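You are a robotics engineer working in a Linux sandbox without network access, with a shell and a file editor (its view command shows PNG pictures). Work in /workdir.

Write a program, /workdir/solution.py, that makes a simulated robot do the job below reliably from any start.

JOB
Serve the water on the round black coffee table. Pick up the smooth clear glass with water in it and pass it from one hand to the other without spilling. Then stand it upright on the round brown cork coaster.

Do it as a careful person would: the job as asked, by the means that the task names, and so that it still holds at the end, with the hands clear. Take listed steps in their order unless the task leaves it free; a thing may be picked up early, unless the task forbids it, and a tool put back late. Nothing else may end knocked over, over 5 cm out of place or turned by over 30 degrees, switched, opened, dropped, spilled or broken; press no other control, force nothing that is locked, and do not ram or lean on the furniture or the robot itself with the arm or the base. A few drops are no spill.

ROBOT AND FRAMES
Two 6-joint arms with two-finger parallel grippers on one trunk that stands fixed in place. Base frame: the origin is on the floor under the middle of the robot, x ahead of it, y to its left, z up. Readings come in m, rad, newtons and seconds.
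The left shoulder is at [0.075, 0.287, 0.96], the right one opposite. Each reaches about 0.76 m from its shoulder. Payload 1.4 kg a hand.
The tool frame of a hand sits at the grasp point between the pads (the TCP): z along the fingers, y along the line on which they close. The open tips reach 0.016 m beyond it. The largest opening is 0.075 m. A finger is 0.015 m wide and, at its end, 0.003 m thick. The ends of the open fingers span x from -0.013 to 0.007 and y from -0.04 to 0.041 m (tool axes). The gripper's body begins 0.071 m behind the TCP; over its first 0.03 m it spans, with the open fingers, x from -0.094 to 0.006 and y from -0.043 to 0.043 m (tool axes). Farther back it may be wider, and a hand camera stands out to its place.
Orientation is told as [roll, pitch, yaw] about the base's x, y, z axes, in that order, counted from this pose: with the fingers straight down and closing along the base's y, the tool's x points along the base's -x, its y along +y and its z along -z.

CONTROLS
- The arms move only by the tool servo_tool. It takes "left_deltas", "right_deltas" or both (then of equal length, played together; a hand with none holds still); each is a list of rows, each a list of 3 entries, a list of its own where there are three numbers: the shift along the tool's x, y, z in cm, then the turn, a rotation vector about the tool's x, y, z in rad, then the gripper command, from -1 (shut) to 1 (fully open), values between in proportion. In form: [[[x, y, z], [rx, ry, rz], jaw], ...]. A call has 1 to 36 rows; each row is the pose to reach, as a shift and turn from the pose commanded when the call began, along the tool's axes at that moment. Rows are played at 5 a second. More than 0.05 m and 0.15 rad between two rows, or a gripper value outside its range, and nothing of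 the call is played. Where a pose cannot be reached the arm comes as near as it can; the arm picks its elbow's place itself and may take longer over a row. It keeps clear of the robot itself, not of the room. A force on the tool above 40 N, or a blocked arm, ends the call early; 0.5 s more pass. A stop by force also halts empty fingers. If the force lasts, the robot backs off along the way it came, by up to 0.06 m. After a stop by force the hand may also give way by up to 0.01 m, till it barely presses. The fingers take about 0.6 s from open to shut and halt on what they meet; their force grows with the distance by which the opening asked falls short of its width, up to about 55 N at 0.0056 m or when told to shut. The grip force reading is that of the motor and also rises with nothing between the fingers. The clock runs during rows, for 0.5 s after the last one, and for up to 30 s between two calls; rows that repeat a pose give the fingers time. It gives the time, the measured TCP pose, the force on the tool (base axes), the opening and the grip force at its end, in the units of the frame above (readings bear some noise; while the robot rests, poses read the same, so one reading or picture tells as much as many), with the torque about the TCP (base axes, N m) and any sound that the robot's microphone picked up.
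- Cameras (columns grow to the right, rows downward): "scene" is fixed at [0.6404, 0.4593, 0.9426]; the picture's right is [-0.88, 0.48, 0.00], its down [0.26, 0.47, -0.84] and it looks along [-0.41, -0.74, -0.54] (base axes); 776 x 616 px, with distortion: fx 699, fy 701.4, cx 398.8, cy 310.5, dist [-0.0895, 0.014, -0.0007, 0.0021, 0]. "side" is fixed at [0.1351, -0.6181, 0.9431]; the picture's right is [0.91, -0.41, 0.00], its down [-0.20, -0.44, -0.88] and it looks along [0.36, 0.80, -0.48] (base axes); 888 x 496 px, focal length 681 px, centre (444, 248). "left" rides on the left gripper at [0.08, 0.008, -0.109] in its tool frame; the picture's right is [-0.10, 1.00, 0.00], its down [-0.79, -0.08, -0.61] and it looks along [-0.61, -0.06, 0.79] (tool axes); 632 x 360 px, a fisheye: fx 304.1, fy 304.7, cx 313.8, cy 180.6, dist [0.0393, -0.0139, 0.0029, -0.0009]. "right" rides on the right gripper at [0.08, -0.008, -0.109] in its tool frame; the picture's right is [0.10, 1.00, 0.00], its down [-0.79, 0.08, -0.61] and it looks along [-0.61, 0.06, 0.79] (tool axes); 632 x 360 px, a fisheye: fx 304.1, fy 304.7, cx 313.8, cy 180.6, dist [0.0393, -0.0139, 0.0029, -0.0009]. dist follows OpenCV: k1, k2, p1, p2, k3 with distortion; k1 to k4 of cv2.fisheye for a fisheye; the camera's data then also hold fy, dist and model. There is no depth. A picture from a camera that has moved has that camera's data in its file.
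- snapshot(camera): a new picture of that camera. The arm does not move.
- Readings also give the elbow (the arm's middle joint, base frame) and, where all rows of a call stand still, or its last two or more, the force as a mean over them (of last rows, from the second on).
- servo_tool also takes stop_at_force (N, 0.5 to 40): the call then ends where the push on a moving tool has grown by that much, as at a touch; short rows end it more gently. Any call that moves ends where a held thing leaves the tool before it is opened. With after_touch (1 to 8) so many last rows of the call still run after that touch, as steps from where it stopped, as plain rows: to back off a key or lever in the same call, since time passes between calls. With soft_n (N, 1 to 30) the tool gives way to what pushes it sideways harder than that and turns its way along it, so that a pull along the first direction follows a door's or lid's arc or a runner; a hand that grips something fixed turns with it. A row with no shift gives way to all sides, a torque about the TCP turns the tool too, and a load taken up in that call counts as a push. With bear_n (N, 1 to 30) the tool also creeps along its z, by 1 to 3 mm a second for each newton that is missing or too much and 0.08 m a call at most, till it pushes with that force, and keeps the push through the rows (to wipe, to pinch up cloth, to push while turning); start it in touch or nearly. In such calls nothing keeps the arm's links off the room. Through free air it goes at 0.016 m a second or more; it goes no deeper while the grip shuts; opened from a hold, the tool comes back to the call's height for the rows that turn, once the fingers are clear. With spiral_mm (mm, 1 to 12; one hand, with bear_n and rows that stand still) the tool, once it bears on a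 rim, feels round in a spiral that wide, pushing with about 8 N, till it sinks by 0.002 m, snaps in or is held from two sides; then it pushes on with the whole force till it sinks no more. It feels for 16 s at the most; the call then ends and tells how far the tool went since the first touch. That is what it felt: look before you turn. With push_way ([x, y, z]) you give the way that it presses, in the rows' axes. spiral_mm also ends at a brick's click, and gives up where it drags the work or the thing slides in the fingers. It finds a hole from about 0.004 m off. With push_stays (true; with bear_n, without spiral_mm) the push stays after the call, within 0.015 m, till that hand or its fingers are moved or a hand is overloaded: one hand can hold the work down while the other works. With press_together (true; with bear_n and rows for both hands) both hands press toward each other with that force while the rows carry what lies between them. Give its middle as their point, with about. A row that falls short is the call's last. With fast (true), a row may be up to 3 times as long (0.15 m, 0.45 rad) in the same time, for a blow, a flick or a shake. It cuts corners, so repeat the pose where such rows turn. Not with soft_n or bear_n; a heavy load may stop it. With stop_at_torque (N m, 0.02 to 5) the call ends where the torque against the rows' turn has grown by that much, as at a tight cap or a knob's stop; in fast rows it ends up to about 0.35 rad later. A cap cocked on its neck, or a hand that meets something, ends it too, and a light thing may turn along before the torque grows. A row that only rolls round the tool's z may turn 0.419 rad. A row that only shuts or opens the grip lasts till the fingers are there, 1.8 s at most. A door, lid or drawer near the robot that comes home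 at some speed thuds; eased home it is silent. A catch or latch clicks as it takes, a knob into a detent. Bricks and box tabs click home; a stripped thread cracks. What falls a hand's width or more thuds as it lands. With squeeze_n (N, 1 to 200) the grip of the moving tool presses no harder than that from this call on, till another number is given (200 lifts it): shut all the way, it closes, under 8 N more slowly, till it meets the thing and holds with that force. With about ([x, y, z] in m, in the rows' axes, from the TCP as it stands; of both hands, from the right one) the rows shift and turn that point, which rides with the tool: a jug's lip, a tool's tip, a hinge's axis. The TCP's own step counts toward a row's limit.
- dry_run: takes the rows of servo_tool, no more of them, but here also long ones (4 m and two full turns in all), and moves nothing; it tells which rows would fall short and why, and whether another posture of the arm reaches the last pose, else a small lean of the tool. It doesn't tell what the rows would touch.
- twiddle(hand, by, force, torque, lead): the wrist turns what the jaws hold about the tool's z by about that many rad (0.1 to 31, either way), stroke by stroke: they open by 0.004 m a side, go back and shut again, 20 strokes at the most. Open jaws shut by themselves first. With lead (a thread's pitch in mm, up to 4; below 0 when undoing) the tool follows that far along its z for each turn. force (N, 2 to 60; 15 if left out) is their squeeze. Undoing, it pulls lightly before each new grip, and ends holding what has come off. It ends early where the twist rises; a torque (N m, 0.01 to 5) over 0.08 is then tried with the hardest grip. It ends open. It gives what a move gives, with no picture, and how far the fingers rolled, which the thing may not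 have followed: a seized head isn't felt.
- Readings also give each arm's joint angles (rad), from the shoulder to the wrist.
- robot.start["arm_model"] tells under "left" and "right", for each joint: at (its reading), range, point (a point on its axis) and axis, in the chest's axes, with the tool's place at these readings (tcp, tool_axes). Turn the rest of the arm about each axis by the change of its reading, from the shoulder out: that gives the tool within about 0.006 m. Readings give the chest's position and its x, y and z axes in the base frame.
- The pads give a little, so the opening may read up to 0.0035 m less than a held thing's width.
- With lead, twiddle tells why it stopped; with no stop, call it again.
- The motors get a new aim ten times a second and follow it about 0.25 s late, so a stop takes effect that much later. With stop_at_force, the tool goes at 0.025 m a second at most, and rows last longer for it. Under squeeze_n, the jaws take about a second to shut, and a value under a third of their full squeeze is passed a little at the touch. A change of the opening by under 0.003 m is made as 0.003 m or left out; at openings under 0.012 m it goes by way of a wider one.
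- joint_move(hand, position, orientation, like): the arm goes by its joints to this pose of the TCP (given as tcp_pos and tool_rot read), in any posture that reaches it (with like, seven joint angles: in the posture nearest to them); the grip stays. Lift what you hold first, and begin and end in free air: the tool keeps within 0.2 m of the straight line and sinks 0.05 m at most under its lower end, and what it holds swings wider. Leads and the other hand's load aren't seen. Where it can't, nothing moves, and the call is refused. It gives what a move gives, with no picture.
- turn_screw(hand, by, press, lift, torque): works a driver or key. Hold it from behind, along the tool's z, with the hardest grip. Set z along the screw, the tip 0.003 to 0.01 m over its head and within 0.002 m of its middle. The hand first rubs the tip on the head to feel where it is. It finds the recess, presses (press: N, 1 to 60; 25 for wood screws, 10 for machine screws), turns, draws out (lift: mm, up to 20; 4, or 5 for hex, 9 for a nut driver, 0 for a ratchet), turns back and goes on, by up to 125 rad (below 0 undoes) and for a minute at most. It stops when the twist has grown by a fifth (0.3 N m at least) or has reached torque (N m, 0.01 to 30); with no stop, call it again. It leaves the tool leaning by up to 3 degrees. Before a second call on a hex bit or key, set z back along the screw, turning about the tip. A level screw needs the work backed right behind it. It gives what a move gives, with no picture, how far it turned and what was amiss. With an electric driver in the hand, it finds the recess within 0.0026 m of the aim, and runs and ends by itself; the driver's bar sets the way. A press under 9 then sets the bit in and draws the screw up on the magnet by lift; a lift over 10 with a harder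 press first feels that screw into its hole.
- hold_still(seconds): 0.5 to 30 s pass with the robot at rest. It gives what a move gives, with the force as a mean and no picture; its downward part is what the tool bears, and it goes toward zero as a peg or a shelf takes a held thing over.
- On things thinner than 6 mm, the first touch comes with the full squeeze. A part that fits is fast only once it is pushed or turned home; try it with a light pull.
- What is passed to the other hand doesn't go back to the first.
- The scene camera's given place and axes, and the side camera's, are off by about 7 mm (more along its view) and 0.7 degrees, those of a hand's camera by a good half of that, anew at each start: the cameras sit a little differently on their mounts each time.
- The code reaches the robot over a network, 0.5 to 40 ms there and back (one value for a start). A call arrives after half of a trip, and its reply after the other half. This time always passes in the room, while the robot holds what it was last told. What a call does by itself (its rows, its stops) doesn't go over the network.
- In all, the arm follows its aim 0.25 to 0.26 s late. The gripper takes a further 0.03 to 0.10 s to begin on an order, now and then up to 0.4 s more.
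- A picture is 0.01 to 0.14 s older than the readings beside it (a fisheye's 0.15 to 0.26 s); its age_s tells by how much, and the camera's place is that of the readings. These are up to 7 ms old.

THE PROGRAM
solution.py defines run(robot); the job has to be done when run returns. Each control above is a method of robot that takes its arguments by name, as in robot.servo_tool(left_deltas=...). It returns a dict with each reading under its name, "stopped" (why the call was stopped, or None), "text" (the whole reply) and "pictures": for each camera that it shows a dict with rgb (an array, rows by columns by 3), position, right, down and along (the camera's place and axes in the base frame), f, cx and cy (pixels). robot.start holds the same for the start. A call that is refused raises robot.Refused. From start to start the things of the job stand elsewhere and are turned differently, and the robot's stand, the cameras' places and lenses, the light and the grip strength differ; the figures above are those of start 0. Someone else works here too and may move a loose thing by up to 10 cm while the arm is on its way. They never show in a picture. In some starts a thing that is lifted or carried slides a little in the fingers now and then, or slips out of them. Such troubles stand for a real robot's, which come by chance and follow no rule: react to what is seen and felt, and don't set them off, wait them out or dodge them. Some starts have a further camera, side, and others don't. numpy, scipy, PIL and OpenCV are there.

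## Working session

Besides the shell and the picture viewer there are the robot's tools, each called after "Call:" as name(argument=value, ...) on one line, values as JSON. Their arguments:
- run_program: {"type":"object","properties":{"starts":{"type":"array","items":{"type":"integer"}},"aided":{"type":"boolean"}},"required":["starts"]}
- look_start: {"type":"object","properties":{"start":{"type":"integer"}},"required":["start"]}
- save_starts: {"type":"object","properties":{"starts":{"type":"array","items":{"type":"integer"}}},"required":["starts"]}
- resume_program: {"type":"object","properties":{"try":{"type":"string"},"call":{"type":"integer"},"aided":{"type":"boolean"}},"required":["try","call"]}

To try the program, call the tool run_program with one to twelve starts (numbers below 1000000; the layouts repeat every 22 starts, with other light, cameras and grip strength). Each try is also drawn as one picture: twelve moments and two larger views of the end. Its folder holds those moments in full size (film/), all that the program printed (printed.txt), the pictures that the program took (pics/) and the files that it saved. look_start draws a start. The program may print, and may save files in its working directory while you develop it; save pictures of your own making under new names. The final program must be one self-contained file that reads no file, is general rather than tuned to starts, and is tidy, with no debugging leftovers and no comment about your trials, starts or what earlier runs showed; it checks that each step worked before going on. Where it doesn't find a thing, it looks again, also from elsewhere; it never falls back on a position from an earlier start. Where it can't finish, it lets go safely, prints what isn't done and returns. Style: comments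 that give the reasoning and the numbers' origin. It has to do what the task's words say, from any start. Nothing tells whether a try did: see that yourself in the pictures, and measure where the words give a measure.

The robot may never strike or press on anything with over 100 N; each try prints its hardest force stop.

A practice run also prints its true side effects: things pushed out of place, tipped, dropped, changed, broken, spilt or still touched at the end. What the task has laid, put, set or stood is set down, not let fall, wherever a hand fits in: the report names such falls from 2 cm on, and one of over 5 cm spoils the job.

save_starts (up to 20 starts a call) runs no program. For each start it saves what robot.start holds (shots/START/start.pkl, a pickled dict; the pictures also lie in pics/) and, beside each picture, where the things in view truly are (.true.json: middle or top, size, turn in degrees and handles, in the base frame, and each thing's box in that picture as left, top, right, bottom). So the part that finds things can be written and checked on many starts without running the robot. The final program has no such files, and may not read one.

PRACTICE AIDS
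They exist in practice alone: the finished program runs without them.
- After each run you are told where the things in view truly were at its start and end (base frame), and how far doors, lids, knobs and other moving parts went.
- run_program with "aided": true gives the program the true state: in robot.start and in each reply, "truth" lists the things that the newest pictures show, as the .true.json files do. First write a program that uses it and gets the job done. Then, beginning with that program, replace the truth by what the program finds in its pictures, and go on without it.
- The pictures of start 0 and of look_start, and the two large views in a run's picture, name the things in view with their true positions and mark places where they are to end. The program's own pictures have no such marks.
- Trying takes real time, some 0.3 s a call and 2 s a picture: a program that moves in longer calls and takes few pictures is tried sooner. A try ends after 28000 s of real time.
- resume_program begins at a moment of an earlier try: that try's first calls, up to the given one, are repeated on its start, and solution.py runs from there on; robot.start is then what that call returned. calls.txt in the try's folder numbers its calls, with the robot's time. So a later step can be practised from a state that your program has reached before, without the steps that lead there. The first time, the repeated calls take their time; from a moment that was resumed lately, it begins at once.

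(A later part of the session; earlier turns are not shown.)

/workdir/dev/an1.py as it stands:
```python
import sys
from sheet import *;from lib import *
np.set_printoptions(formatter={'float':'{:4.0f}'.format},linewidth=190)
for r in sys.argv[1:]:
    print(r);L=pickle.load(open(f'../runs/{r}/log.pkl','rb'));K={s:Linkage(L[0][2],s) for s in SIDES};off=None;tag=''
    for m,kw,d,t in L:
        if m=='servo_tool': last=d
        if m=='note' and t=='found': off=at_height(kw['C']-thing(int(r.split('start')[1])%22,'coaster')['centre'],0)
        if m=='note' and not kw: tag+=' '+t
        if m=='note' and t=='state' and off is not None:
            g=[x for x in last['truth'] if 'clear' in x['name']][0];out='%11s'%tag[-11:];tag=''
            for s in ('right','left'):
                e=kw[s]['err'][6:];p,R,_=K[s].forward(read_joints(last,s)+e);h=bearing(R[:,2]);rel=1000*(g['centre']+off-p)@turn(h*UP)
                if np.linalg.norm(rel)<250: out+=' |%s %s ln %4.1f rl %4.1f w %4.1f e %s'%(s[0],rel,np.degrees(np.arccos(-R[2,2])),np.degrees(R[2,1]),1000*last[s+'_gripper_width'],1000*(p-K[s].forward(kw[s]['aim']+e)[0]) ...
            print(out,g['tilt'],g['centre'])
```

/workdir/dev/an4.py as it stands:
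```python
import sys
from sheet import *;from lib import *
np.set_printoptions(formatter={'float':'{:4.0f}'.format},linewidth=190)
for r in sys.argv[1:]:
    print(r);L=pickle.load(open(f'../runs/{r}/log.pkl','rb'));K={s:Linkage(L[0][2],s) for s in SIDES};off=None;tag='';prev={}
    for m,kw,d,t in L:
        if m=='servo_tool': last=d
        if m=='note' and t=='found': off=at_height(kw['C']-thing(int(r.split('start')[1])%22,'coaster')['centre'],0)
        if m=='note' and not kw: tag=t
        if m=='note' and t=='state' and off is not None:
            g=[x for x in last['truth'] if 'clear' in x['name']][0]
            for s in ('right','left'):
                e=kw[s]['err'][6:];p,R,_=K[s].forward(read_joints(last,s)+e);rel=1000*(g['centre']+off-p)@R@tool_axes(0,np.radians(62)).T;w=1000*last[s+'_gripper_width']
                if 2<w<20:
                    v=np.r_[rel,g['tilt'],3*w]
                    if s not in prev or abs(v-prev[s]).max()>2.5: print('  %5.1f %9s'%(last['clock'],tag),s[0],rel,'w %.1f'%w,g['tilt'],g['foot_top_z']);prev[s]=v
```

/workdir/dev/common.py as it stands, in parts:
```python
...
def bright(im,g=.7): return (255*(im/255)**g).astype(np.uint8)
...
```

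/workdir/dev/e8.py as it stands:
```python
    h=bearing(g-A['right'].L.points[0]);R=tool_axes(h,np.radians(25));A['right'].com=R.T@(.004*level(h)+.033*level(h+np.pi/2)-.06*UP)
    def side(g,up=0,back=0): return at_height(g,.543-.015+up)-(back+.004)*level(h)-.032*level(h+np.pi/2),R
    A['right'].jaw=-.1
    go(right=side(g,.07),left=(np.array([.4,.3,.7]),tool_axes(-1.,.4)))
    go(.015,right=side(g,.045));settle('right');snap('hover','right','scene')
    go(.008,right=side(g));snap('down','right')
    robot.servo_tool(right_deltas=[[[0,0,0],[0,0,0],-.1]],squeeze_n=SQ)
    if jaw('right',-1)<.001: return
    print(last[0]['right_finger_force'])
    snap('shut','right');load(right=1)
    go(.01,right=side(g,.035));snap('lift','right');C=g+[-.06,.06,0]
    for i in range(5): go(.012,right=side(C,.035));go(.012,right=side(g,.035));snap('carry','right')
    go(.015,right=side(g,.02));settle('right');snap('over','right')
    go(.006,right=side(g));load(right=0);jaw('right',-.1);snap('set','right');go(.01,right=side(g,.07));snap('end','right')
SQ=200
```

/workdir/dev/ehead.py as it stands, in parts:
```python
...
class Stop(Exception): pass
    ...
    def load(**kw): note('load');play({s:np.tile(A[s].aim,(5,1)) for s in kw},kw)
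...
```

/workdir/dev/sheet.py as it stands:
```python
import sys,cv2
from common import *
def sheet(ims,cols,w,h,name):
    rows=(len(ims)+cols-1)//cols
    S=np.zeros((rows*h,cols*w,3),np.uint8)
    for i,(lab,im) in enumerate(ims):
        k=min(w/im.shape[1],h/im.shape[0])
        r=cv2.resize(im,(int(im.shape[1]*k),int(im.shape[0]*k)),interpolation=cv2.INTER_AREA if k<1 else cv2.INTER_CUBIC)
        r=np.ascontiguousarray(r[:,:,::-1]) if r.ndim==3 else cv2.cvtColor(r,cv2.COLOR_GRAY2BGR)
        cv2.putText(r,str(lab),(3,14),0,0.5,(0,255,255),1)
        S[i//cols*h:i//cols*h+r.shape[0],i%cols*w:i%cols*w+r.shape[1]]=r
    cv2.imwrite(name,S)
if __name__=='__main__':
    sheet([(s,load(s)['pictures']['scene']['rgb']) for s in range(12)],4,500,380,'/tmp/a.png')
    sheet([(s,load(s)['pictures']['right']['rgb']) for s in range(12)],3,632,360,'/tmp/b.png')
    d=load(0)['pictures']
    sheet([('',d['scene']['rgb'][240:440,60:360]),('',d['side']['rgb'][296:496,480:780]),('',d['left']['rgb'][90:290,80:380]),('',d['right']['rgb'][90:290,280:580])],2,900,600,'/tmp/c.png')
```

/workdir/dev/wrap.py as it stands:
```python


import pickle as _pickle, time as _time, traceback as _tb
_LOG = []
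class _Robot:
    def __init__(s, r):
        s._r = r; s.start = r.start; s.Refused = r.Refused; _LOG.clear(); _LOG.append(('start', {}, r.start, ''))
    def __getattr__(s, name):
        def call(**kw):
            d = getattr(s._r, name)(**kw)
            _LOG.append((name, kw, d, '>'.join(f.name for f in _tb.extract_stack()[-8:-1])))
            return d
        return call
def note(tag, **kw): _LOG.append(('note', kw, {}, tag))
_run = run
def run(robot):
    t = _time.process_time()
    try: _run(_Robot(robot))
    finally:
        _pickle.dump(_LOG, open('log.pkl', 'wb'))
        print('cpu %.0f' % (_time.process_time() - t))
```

```bash
cd /workdir/dev; python an1.py 010_start{102,105,108,110,3} | cut -c1-120 | sed 's/rvey survey/ /; s/  */ /g' | awk '!/carry/' 
```

```text
010_start102
 |r [ 6 30 -113] ln 25.7 rl 0.0 w 33.9 e [ -1 0 -2] 0 [0.576, -0.004, 0.484]
 |r [ 16 31 -90] ln 25.3 rl 0.1 w 33.9 e [ -2 -1 -3] 0 [0.576, -0.004, 0.484]
 |r [ 15 29 -90] ln 25.8 rl -0.2 w 33.9 e [ -2 1 -3] 0 [0.576, -0.004, 0.484]
 |r [ 12 31 -94] ln 26.1 rl 0.0 w 33.9 e [ 1 -1 2] 0 [0.576, -0.004, 0.484]
 hover |r [ 18 31 -58] ln 27.1 rl -0.0 w 33.9 e [ 5 -1 5] 0 [0.573, -0.005, 0.484]
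 down |r [ 1 39 -55] ln 27.9 rl 0.2 w 4.9 e [ 7 -0 3] 4 [0.556, -0.005, 0.486]
 shut load |r [ 1 38 -56] ln 27.1 rl 0.2 w 4.9 e [ 5 -0 4] 3 [0.554, -0.007, 0.485]
 |r [ -3 39 -68] ln 25.6 rl 0.5 w 4.2 e [ -0 -1 -1] 4 [0.554, -0.007, 0.498]
 lift |r [ -2 35 -68] ln 25.4 rl -0.0 w 4.2 e [ 5 -1 6] 3 [0.515, 0.059, 0.501]
 |r [ -4 38 -68] ln 25.2 rl 0.0 w 4.2 e [ -3 0 -2] 4 [0.552, -0.008, 0.497]
 |r [ -4 38 -68] ln 25.4 rl -0.2 w 4.2 e [ -0 0 -0] 3 [0.554, -0.007, 0.499]
 |r [ -3 39 -68] ln 25.3 rl 0.0 w 4.2 e [ -3 -1 -3] 3 [0.553, -0.008, 0.496]
 |r [ -2 39 -68] ln 25.5 rl 0.0 w 4.2 e [ 0 -1 4] 3 [0.557, -0.006, 0.504]
 |r [ -4 39 -69] ln 25.3 rl -0.0 w 4.2 e [ -2 -1 -3] 3 [0.553, -0.008, 0.496]
 |r [ -2 37 -69] ln 26.4 rl 0.1 w 4.2 e [ -0 -1 -0] 3 [0.554, -0.01, 0.485]
 |r [ -1 35 -67] ln 26.1 rl -0.3 w 4.2 e [ 0 -0 2] 2 [0.556, -0.01, 0.49]
 over |r [ -1 34 -67] ln 27.7 rl -0.5 w 4.2 e [ 11 -1 15] 2 [0.561, -0.008, 0.485]
 load |r [ 0 35 -65] ln 27.7 rl -0.7 w 4.2 e [ 10 -1 13] 2 [0.561, -0.008, 0.485]
 |r [ 9 36 -55] ln 26.6 rl -0.6 w 34.3 e [ 2 -1 2] 0 [0.561, -0.006, 0.484]
 set |r [ -3 37 -106] ln 24.7 rl -0.5 w 34.3 e [ -7 -0 -9] 0 [0.561, -0.006, 0.484]
010_start105
 |r [ 4 33 -114] ln 25.1 rl -0.1 w 33.5 e [ 0 -0 0] 0 [0.375, -0.036, 0.484]
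 |r [ 7 34 -89] ln 24.8 rl -0.0 w 33.5 e [ -2 -0 -0] 0 [0.375, -0.036, 0.484]
 |r [ 3 34 -90] ln 25.2 rl 0.1 w 33.5 e [ 2 -0 1] 0 [0.375, -0.036, 0.484]
 |r [ 8 34 -88] ln 25.0 rl -0.1 w 33.5 e [ -3 -0 -1] 0 [0.375, -0.036, 0.484]
 hover |r [ 5 34 -45] ln 25.1 rl -0.1 w 33.5 e [ 0 -1 1] 0 [0.375, -0.036, 0.484]
 down |r [ 4 38 -42] ln 25.1 rl -0.3 w 5.8 e [ -1 -2 -0] 5 [0.372, -0.034, 0.486]
 shut load |r [ 3 38 -43] ln 25.1 rl -0.2 w 5.8 e [ 0 -1 1] 5 [0.372, -0.034, 0.486]
 |r [ 4 39 -43] ln 24.6 rl -0.1 w 5.8 e [ -3 -2 -2] 5 [0.369, -0.036, 0.518]
 lift |r [ 6 36 -67] ln 25.1 rl -0.2 w 4.0 e [ 2 -2 1] 3 [0.317, 0.027, 0.497]
 |r [ 7 38 -66] ln 25.1 rl -0.3 w 4.0 e [ -1 -1 0] 3 [0.374, -0.032, 0.497]
 |r [ 7 37 -66] ln 25.1 rl -0.2 w 4.0 e [ -1 -0 0] 3 [0.374, -0.032, 0.497]
 |r [ 6 38 -66] ln 25.1 rl -0.2 w 4.0 e [ 0 -1 0] 2 [0.374, -0.032, 0.497]
 |r [ 7 37 -66] ln 25.2 rl 0.0 w 4.0 e [ -1 -0 0] 3 [0.373, -0.033, 0.497]
 |r [ 6 37 -66] ln 25.1 rl -0.2 w 4.0 e [ -1 -2 0] 2 [0.374, -0.034, 0.497]
 |r [ 7 35 -66] ln 25.1 rl -0.2 w 4.0 e [ 2 0 3] 2 [0.377, -0.032, 0.485]
 |r [ 7 36 -66] ln 25.1 rl -0.1 w 4.0 e [ 2 -1 3] 2 [0.377, -0.032, 0.485]
 over |r [ -5 41 -58] ln 28.3 rl -1.9 w 4.1 e [ 23 -13 19] 15 [0.391, -0.031, 0.489]
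 load |r [ -5 42 -57] ln 29.3 rl -2.1 w 4.1 e [ 25 -14 18] 16 [0.393, -0.03, 0.489]
 |r [ 12 36 -39] ln 25.6 rl 0.1 w 34.2 e [ -1 -2 -5] 0 [0.379, -0.032, 0.484]
 set |r [ 15 34 -107] ln 25.0 rl 0.3 w 34.2 e [ -4 -1 -7] 0 [0.38, -0.033, 0.484]
010_start108
 |r [ 4 31 -115] ln 25.1 rl -0.2 w 33.3 e [ -0 1 1] 0 [0.517, -0.059, 0.484]
 |r [ 4 30 -90] ln 24.8 rl 0.1 w 33.3 e [ -0 2 1] 0 [0.517, -0.059, 0.484]
 |r [ 3 33 -89] ln 25.0 rl 0.1 w 33.3 e [ 1 -2 0] 0 [0.517, -0.059, 0.484]
 |r [ 4 31 -88] ln 25.1 rl -0.2 w 33.3 e [ 0 1 -1] 0 [0.517, -0.059, 0.484]
 hover |r [ 6 31 -44] ln 25.1 rl -0.3 w 33.3 e [ -2 1 0] 0 [0.517, -0.059, 0.484]
 down |r [ -1 34 -41] ln 25.0 rl -0.8 w 5.9 e [ -2 -1 -1] 5 [0.51, -0.061, 0.486]
 shut load |r [ -2 34 -42] ln 25.1 rl -0.6 w 5.9 e [ 1 -0 1] 5 [0.512, -0.06, 0.487]
 |r [ -2 34 -43] ln 24.4 rl -0.5 w 5.9 e [ -7 0 -6] 5 [0.505, -0.063, 0.514]
 lift |r [ 4 34 -47] ln 24.8 rl -0.2 w 5.6 e [ -4 -2 -5] 6 [0.454, -0.001, 0.511]
 |r [ 4 37 -46] ln 25.1 rl -0.4 w 5.6 e [ -0 -1 -0] 6 [0.515, -0.055, 0.517]
 |r [ 6 37 -49] ln 25.0 rl -0.5 w 5.6 e [ -1 0 0] 7 [0.516, -0.054, 0.514]
 |r [ 8 38 -50] ln 25.1 rl -0.5 w 5.3 e [ -1 0 -1] 9 [0.518, -0.052, 0.512]
 |r [ 9 38 -50] ln 24.9 rl -0.4 w 5.3 e [ -2 0 0] 9 [0.517, -0.052, 0.513]
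 |r [ 8 38 -51] ln 25.1 rl -0.5 w 5.3 e [ -0 0 -0] 9 [0.518, -0.052, 0.512]
 |r [ 8 38 -50] ln 24.8 rl -0.1 w 5.3 e [ -1 0 -0] 9 [0.517, -0.052, 0.498]
 |r [ 8 38 -50] ln 24.9 rl -0.0 w 5.3 e [ 0 0 0] 9 [0.518, -0.051, 0.498]
 over |r [ 9 38 -49] ln 25.6 rl 0.1 w 5.3 e [ 7 0 9] 9 [0.524, -0.048, 0.488]
 load |r [ 11 37 -48] ln 25.3 rl 0.3 w 5.3 e [ 5 -0 8] 10 [0.525, -0.049, 0.488]
 |r [ 19 31 -51] ln 25.6 rl 0.4 w 33.3 e [ 7 0 8] 2 [0.536, -0.05, 0.485]
 set |r [ 22 21 -109] ln 24.6 rl 0.8 w 33.3 e [ -4 2 -5] 0 [0.533, -0.06, 0.484]
010_start110
 |r [ 7 32 -114] ln 24.9 rl 0.1 w 33.8 e [ -0 -0 0] 0 [0.474, -0.224, 0.484]
 |r [ 8 32 -89] ln 24.9 rl 0.1 w 33.8 e [ -1 -0 0] 0 [0.474, -0.224, 0.484]
 |r [ 6 34 -89] ln 25.0 rl -0.3 w 33.8 e [ 0 -2 -0] 0 [0.474, -0.224, 0.484]
 |r [ 6 32 -89] ln 25.0 rl 0.1 w 33.8 e [ 1 -0 -0] 0 [0.474, -0.224, 0.484]
 hover |r [ 7 31 -44] ln 25.0 rl 0.3 w 33.8 e [ -0 1 0] 0 [0.474, -0.224, 0.484]
 down |r [ 7 39 -41] ln 24.9 rl -0.1 w 5.9 e [ -1 -1 -1] 5 [0.473, -0.218, 0.486]
 shut load |r [ 8 40 -42] ln 25.0 rl 0.0 w 5.9 e [ 0 -1 -0] 5 [0.474, -0.217, 0.486]
 |r [ 6 39 -43] ln 24.9 rl 0.0 w 5.9 e [ -1 -1 -3] 5 [0.471, -0.218, 0.517]
 lift |r [ 6 37 -42] ln 24.5 rl -0.1 w 5.9 e [ -3 -1 -3] 5 [0.41, -0.161, 0.518]
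 |r [ 7 40 -42] ln 25.1 rl 0.1 w 5.9 e [ 1 -0 1] 5 [0.474, -0.216, 0.522]
 |r [ 8 41 -42] ln 25.2 rl 0.2 w 5.9 e [ 1 0 -0] 5 [0.474, -0.215, 0.521]
 |r [ 8 40 -41] ln 25.3 rl 0.1 w 5.9 e [ 2 1 1] 5 [0.475, -0.215, 0.523]
 |r [ 8 39 -42] ln 25.2 rl 0.1 w 5.9 e [ 1 1 1] 5 [0.474, -0.216, 0.522]
 |r [ 8 40 -41] ln 25.1 rl 0.2 w 5.9 e [ 1 1 -0] 5 [0.474, -0.215, 0.522]
 |r [ 7 40 -42] ln 25.1 rl -0.3 w 5.9 e [ 0 -1 -0] 5 [0.474, -0.217, 0.506]
 |r [ 8 40 -42] ln 25.2 rl 0.2 w 5.9 e [ -1 -0 -0] 5 [0.473, -0.216, 0.506]
 over |r [ 9 40 -41] ln 25.1 rl 0.3 w 5.9 e [ -1 0 -0] 5 [0.474, -0.216, 0.487]
 load |r [ 8 40 -41] ln 25.0 rl 0.1 w 5.9 e [ -1 -0 -1] 5 [0.473, -0.216, 0.486]
 |r [ 8 45 -43] ln 25.0 rl 0.3 w 33.8 e [ -1 0 -1] 0 [0.472, -0.211, 0.484]
 set |r [ 6 45 -112] ln 25.2 rl 0.4 w 33.8 e [ 2 0 -2] 0 [0.472, -0.211, 0.484]
010_start3
 |r [ 5 31 -115] ln 25.4 rl -0.0 w 34.0 e [ -1 2 1] 0 [0.485, -0.126, 0.484]
 |r [ 6 32 -91] ln 24.7 rl 0.0 w 34.0 e [ -2 1 2] 0 [0.485, -0.126, 0.484]
 |r [ 3 31 -89] ln 25.4 rl -0.0 w 34.0 e [ 1 1 0] 0 [0.485, -0.126, 0.484]
 |r [ 3 33 -89] ln 25.0 rl 0.1 w 34.0 e [ 1 -0 -0] 0 [0.485, -0.126, 0.484]
 hover |r [ 3 34 -43] ln 24.8 rl 0.2 w 34.0 e [ 2 -1 -1] 0 [0.485, -0.126, 0.484]
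 down |r [ 5 38 -39] ln 24.7 rl -0.2 w 6.2 e [ 1 -3 -3] 5 [0.486, -0.122, 0.486]
 shut load |r [ 4 37 -39] ln 25.0 rl -0.1 w 6.2 e [ 1 -2 -3] 5 [0.485, -0.123, 0.486]
 |r [ 7 38 -66] ln 25.2 rl 0.4 w 4.1 e [ 2 -2 -2] 4 [0.487, -0.121, 0.495]
 lift |r [ 2 33 -72] ln 24.8 rl -0.1 w 3.4 e [ -1 -1 -3] 3 [0.422, -0.068, 0.488]
 |r [ 3 36 -71] ln 25.4 rl 0.0 w 3.4 e [ 2 -1 -0] 3 [0.485, -0.123, 0.492]
 |r [ 4 36 -70] ln 24.8 rl 0.0 w 3.4 e [ 1 -2 -1] 3 [0.485, -0.124, 0.492]
 |r [ 3 36 -70] ln 25.1 rl -0.2 w 3.4 e [ 1 -1 -1] 3 [0.484, -0.123, 0.492]
 |r [ 3 37 -70] ln 24.8 rl 0.1 w 3.4 e [ 2 -2 -2] 4 [0.485, -0.123, 0.491]
 |r [ -5 32 -74] ln 25.3 rl 0.1 w 2.2 e [ 3 -2 0] 6 [0.48, -0.13, 0.489]
 |r [ -2 33 -72] ln 27.5 rl -0.6 w 2.2 e [ 12 -2 9] 3 [0.492, -0.125, 0.485]
 |r [ -1 33 -71] ln 27.3 rl -0.5 w 2.2 e [ 12 -2 8] 3 [0.492, -0.125, 0.485]
 over |r [ -14 35 -65] ln 31.0 rl -1.2 w 2.2 e [ 38 -8 26] 17 [0.507, -0.124, 0.489]
 load |r [ -13 35 -62] ln 31.3 rl -1.3 w 2.2 e [ 39 -8 23] 19 [0.509, -0.123, 0.489]
 |r [ 18 27 -28] ln 22.3 rl 0.5 w 34.2 e [ -16 2 -15] 3 [0.484, -0.13, 0.485]
 set |r [ 22 22 -97] ln 21.7 rl 0.7 w 34.2 e [ -17 4 -17] 0 [0.487, -0.132, 0.484]
```

```bash
cd /workdir/dev; python - <<'EOF'
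from sheet import *
ims=[]
for r,tags in (('010_start105',('hover','down','lift','over')),('010_start107',('hover','down','lift','over')),('009_start108',('hover','down','lift','over'))):
  L=pickle.load(open(f'../runs/{r}/log.pkl','rb'));tag=''
  for m,kw,d,t in L:
    if m=='note' and not kw: tag=t
    if m=='snapshot' and tag in tags and kw['camera']=='right': ims.append((tag+' '+kw['camera'],bright(d['pictures'][kw['camera']]['rgb'][:300,100:540])))
sheet(ims,4,495,338,'/tmp/a.png')
EOF
sed -i 's/SQ=200/SQ=15/; s/np.radians(25)/np.radians(30)/; s/back+.004/back+.002/' e8.py; sed -i 's/print(.reach.,s,m.round(2),Q\[m.argmin()\].round(2))/pass/' ehead.py; cat lib.py ehead.py e8.py wrap.py > ../solution.py
```

```text
(no output)
```

View /tmp/a.png

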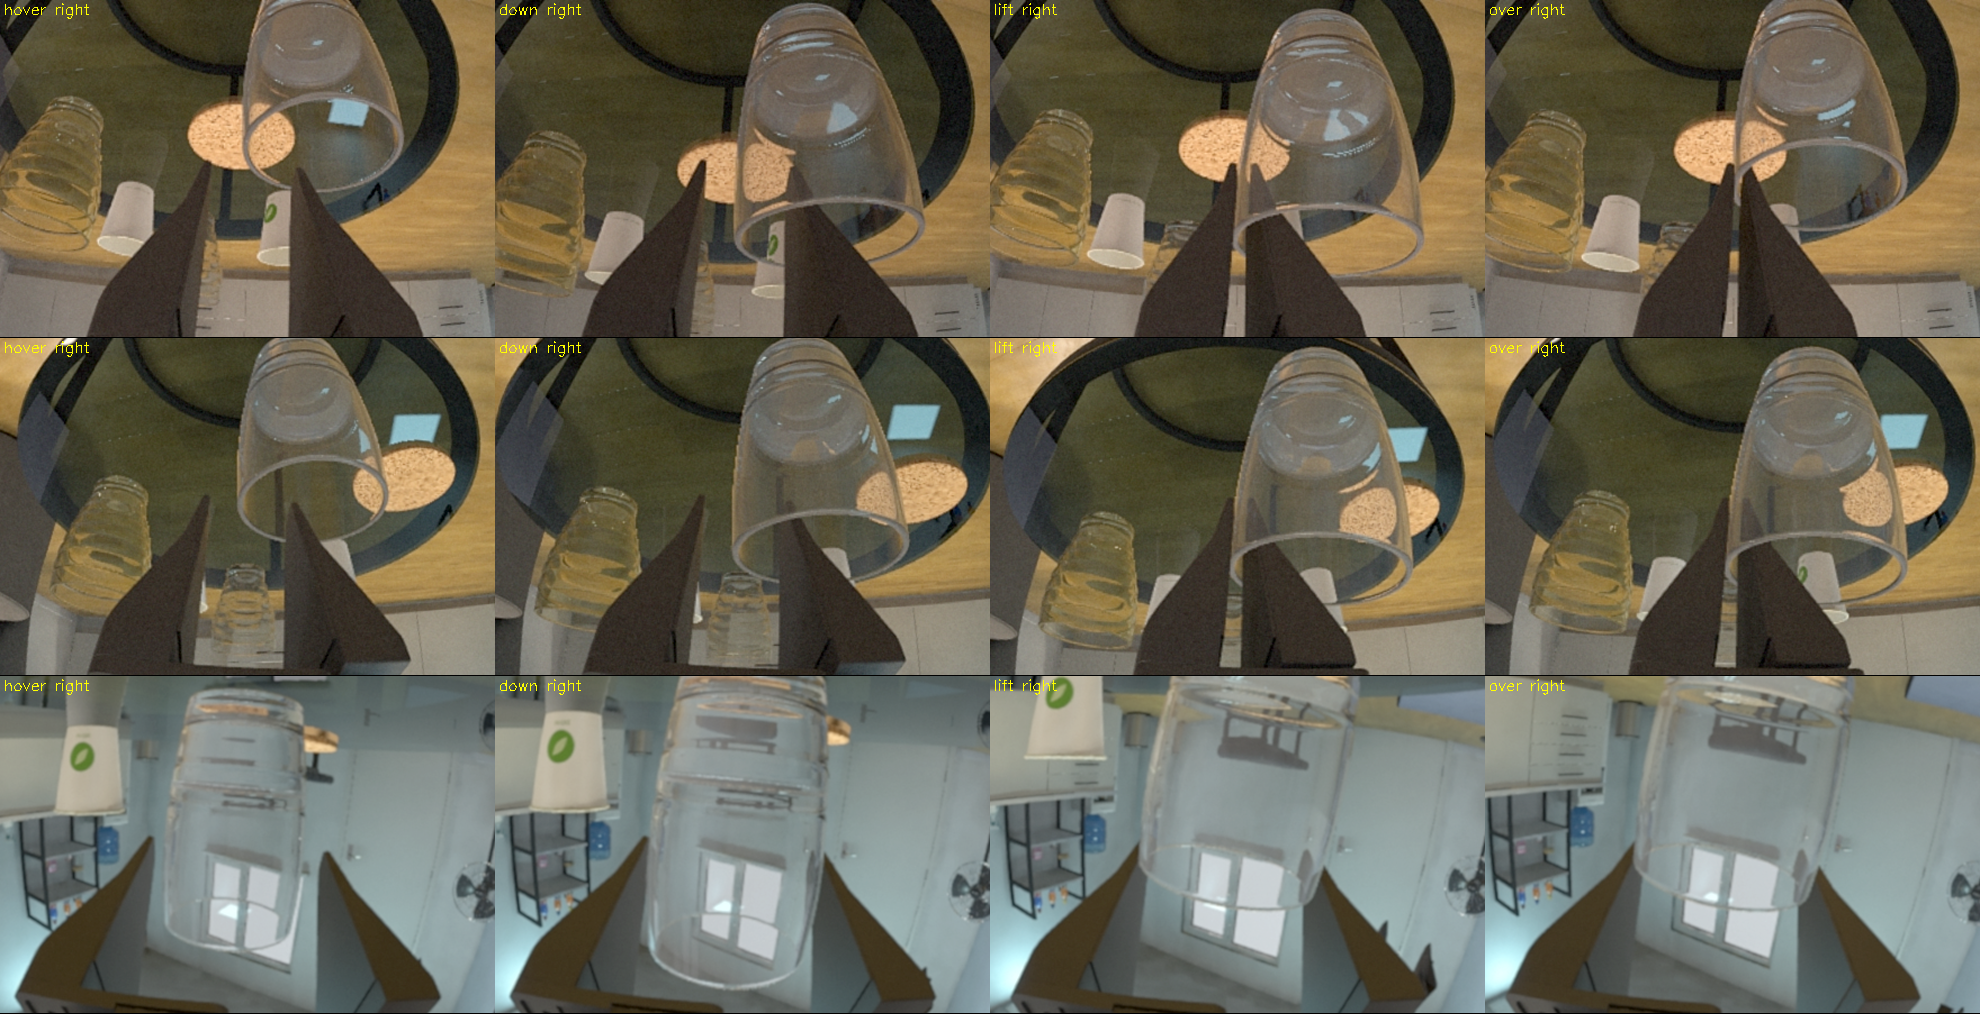

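Call:
run_program(starts=[102,105,108,110,3], aided=true)

```text
start 102: the program ran to its end; ended at 73 s after 53 calls; force stops 0; side effects: none; picture: runs/011_start102/film.png
truly, at the start (base frame, m): used clear glass middle [0.576, -0.004, 0.484], turned -90.0 degrees; coaster middle [0.42, 0.051, 0.428], turned 48.0 degrees; used paper cup middle [0.596, 0.132, 0.464], turned 10.0 degrees; used amber glass middle [0.639, -0.133, 0.486], turned 45.0 degrees; used paper cup middle [0.727, -0.011, 0.464], turned 165.0 degrees
truly, at the end (base frame, m): used clear glass middle [0.584, -0.005, 0.484], turned -62.0 degrees; coaster middle [0.42, 0.051, 0.428], turned 48.0 degrees; used amber glass middle [0.639, -0.133, 0.486], turned 45.0 degrees; used paper cup middle [0.727, -0.011, 0.464], turned 165.0 degrees; used paper cup middle [0.596, 0.132, 0.464], turned 10.0 degrees; used smoked glass middle [0.73, 0.091, 0.486], turned 45.0 degrees; round coffee table middle [0.595, -0.002, 0.212], turned 45.0 degrees
right w 0.0066 [2]
9.8
right w 0.0343 [1]
cpu 3

start 105: the program ran to its end; ended at 34 s after 33 calls; force stops 0; side effects: glass clear tipped; spilled 77 ml or g; something was spilt; picture: runs/011_start105/film.png
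truly, at the start (base frame, m): used clear glass middle [0.375, -0.036, 0.484], turned -155.0 degrees; coaster middle [0.503, 0.034, 0.428], turned -38.0 degrees; used paper cup middle [0.551, 0.164, 0.464], turned 10.0 degrees; used amber glass middle [0.595, -0.101, 0.486], turned 45.0 degrees; used smoked glass middle [0.686, 0.123, 0.486], turned 45.0 degrees; used paper cup middle [0.683, 0.021, 0.464], turned 165.0 degrees; round coffee table middle [0.55, 0.03, 0.212], turned 45.0 degrees
truly, at the end (base frame, m): used clear glass middle [0.342, 0.028, 0.459], turned -153.0 degrees; coaster middle [0.503, 0.034, 0.428], turned -38.0 degrees; used paper cup middle [0.551, 0.164, 0.464], turned 10.0 degrees; used amber glass middle [0.595, -0.101, 0.486], turned 45.0 degrees; round coffee table middle [0.55, 0.03, 0.212], turned 45.0 degrees; used paper cup middle [0.683, 0.021, 0.464], turned 165.0 degrees; used smoked glass middle [0.686, 0.123, 0.486], turned 45.0 degrees
right w 0.0058 [6]
19.4
STOP stopped in row 12 (right hand): the held thing left the tool; the commanded pose is now the measured one
cpu 2

start 108: the program ran to its end; ended at 73 s after 53 calls; force stops 0; side effects: none; picture: runs/011_start108/film.png
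truly, at the start (base frame, m): used clear glass middle [0.517, -0.059, 0.484], turned -37.0 degrees; coaster middle [0.553, 0.078, 0.428], turned -74.0 degrees; used amber glass middle [0.549, -0.228, 0.486], turned 0.0 degrees; used paper cup middle [0.697, -0.204, 0.464], turned 120.0 degrees; used smoked glass middle [0.771, -0.134, 0.486], turned 0.0 degrees; used paper cup middle [0.706, -0.01, 0.464], turned -35.0 degrees; round coffee table middle [0.61, -0.104, 0.212], turned 0.0 degrees
truly, at the end (base frame, m): used clear glass middle [0.527, -0.057, 0.484], turned -56.0 degrees; coaster middle [0.553, 0.078, 0.428], turned -74.0 degrees; used amber glass middle [0.549, -0.228, 0.486], turned 0.0 degrees; used paper cup middle [0.706, -0.01, 0.464], turned -35.0 degrees; used paper cup middle [0.697, -0.204, 0.464], turned 120.0 degrees; used smoked glass middle [0.771, -0.134, 0.486], turned 0.0 degrees; round coffee table middle [0.61, -0.104, 0.212], turned 0.0 degrees
right w 0.0066 [3]
30.6
right w 0.0339 [0]
cpu 2

start 110: the program ran to its end; ended at 35 s after 33 calls; force stops 0; side effects: used clear glass was let fall 3 cm into its place; picture: runs/011_start110/film.png
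truly, at the start (base frame, m): used clear glass middle [0.474, -0.224, 0.484], turned -46.0 degrees; coaster middle [0.468, -0.021, 0.428], turned 9.0 degrees; used paper cup middle [0.547, 0.083, 0.464], turned 10.0 degrees; used amber glass middle [0.591, -0.182, 0.486], turned 45.0 degrees; used smoked glass middle [0.681, 0.042, 0.486], turned 45.0 degrees; used paper cup middle [0.678, -0.06, 0.464], turned 165.0 degrees
truly, at the end (base frame, m): used clear glass middle [0.44, -0.189, 0.484], turned -55.0 degrees; coaster middle [0.468, -0.021, 0.428], turned 9.0 degrees; used amber glass middle [0.591, -0.182, 0.486], turned 45.0 degrees; used paper cup middle [0.678, -0.06, 0.464], turned 165.0 degrees; used paper cup middle [0.547, 0.083, 0.464], turned 10.0 degrees; round coffee table middle [0.546, -0.051, 0.212], turned 45.0 degrees; used smoked glass middle [0.681, 0.042, 0.486], turned 45.0 degrees
right w 0.0063 [4]
39.8
STOP stopped in row 11 (right hand): the held thing left the tool; the commanded pose is now the measured one
cpu 2

start 3: the program ran to its end; ended at 72 s after 53 calls; force stops 0; side effects: none; picture: runs/011_start3/film.png
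truly, at the start (base frame, m): used clear glass middle [0.485, -0.126, 0.484], turned 66.0 degrees; coaster middle [0.438, 0.057, 0.428], turned 126.0 degrees; used amber glass middle [0.635, -0.141, 0.486], turned 45.0 degrees; used paper cup middle [0.591, 0.124, 0.464], turned 10.0 degrees; used smoked glass middle [0.726, 0.082, 0.486], turned 45.0 degrees; used paper cup middle [0.723, -0.019, 0.464], turned 165.0 degrees
truly, at the end (base frame, m): used clear glass middle [0.494, -0.113, 0.484], turned 57.0 degrees; coaster middle [0.438, 0.057, 0.428], turned 126.0 degrees; used amber glass middle [0.635, -0.141, 0.486], turned 45.0 degrees; used paper cup middle [0.723, -0.019, 0.464], turned 165.0 degrees; used paper cup middle [0.591, 0.124, 0.464], turned 10.0 degrees; round coffee table middle [0.59, -0.011, 0.212], turned 45.0 degrees; used smoked glass middle [0.726, 0.082, 0.486], turned 45.0 degrees
right w 0.0069 [4]
12.1
right w 0.0335 [0]
cpu 3
```

```bash
cd /workdir/dev; sed -i 's/tool_axes(0,np.radians(62))/tool_axes(0,np.radians(28))/' an4.py; python an4.py 011_start{102,105,108,110,3} 010_start{104,107}; tail -5 ../runs/011_start105/calls.txt
```

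```text
011_start102
   26.3      down r [  -5   33  -45] w 6.6 2 [0.424, 0.545]
   30.4      load r [  -3   28  -72] w 3.8 5 [0.436, 0.56]
   33.6      lift r [   2   26  -75] w 4.2 6 [0.423, 0.55]
   36.7      lift r [  -1   30  -73] w 4.2 6 [0.424, 0.549]
   39.9     carry r [   1   25  -75] w 4.2 6 [0.423, 0.549]
   43.0     carry r [  -1   30  -73] w 3.8 5 [0.427, 0.552]
   46.2     carry r [   1   26  -74] w 3.8 6 [0.423, 0.55]
   49.3     carry r [  -1   29  -74] w 3.8 6 [0.426, 0.552]
   52.5     carry r [   1   25  -75] w 3.8 6 [0.423, 0.55]
   55.6     carry r [  -1   29  -74] w 3.8 6 [0.424, 0.549]
   58.8     carry r [   3   26  -74] w 3.8 6 [0.423, 0.55]
   61.9     carry r [  -0   30  -74] w 3.8 6 [0.426, 0.552]
   64.2     carry r [  -5   33  -70] w 3.8 2 [0.424, 0.545]
011_start105
   25.9      down r [   4   38  -42] w 5.8 6 [0.424, 0.549]
011_start108
   25.9      down r [  -4   37  -43] w 6.6 3 [0.424, 0.547]
   32.7      lift r [  -3   34  -44] w 6.6 4 [0.452, 0.576]
   35.8      lift r [  -2   37  -43] w 6.6 4 [0.458, 0.583]
   39.0     carry r [  -3   34  -44] w 6.6 4 [0.452, 0.576]
   42.1     carry r [  -2   37  -42] w 6.6 4 [0.458, 0.584]
   45.2     carry r [  -2   33  -44] w 6.6 4 [0.454, 0.579]
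   48.3     carry r [   0   37  -46] w 6.3 5 [0.455, 0.581]
   58.2     carry r [   3   35  -48] w 5.9 6 [0.446, 0.573]
   61.4     carry r [   2   38  -47] w 5.9 6 [0.453, 0.58]
011_start110
   26.9      down r [   6   39  -41] w 6.3 4 [0.423, 0.548]
011_start3
   25.6      down r [   3   39  -40] w 6.9 4 [0.423, 0.548]
   32.4      lift r [   3   35  -46] w 5.7 5 [0.451, 0.577]
   35.5      lift r [   4   39  -47] w 5.5 4 [0.453, 0.579]
   38.7     carry r [   4   36  -48] w 5.5 4 [0.448, 0.572]
   41.8     carry r [   5   39  -47] w 5.5 4 [0.452, 0.578]
   44.9     carry r [   3   36  -49] w 5.5 4 [0.448, 0.573]
   48.0     carry r [   5   38  -47] w 5.5 4 [0.453, 0.578]
   51.2     carry r [   4   35  -48] w 5.5 4 [0.449, 0.574]
   54.3     carry r [   5   40  -47] w 5.5 4 [0.452, 0.577]
   57.5     carry r [   4   35  -49] w 5.5 4 [0.448, 0.573]
   60.6     carry r [   5   38  -47] w 5.5 4 [0.453, 0.578]
010_start104
   25.1      down r [   2   40  -56] w 4.8 5 [0.424, 0.548]
   28.8      load r [   1   40  -59] w 4.8 4 [0.434, 0.558]
   31.9      lift r [   6   36  -60] w 4.8 3 [0.436, 0.559]
   35.0      lift r [  -0   40  -57] w 4.8 3 [0.439, 0.562]
   38.1     carry r [   6   35  -59] w 4.8 3 [0.437, 0.56]
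   41.3     carry r [   2   40  -57] w 4.8 3 [0.444, 0.567]
   44.4     carry r [   6   35  -61] w 4.8 3 [0.437, 0.56]
   47.6     carry r [   1   40  -58] w 4.8 3 [0.434, 0.557]
   50.8     carry r [   6   36  -60] w 4.8 3 [0.437, 0.559]
   53.9     carry r [   1   39  -58] w 4.8 3 [0.432, 0.555]
   57.0     carry r [   5   36  -61] w 4.8 2 [0.436, 0.558]
   60.2     carry r [   2   40  -59] w 4.8 3 [0.443, 0.565]
   63.5     carry r [   4   37  -57] w 4.8 4 [0.435, 0.557]
   66.1      over r [  -1   37  -56] w 4.8 4 [0.424, 0.548]
   67.6      load r [   5   38  -54] w 4.8 4 [0.424, 0.548]
010_start107
   24.8      down r [  -8   37  -44] w 5.8 5 [0.423, 0.55]
   28.4      load r [  -6   36  -48] w 5.8 6 [0.441, 0.569]
   31.6      lift r [   0   35  -48] w 5.8 5 [0.45, 0.577]
   34.7      lift r [  -3   38  -47] w 5.8 5 [0.457, 0.583]
   37.9     carry r [  -1   35  -49] w 5.8 5 [0.448, 0.575]
   41.0     carry r [  -1   38  -46] w 5.8 5 [0.458, 0.584]
   44.2     carry r [  -0   35  -48] w 5.8 5 [0.448, 0.575]
   47.3     carry r [  -3   38  -46] w 5.8 5 [0.458, 0.584]
   50.5     carry r [   1   35  -49] w 5.8 5 [0.448, 0.575]
   53.6     carry r [  -3   37  -47] w 5.8 5 [0.458, 0.584]
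   56.7     carry r [   1   36  -48] w 5.8 5 [0.449, 0.576]
   59.9     carry r [  -3   38  -46] w 5.8 5 [0.457, 0.584]
   65.3      over r [  -6   38  -44] w 5.8 5 [0.423, 0.549]
29 32.2 s servo_tool
30 32.3 s snapshot
31 32.3 s snapshot
32 32.3 s snapshot
33 33.9 s hold_still
```

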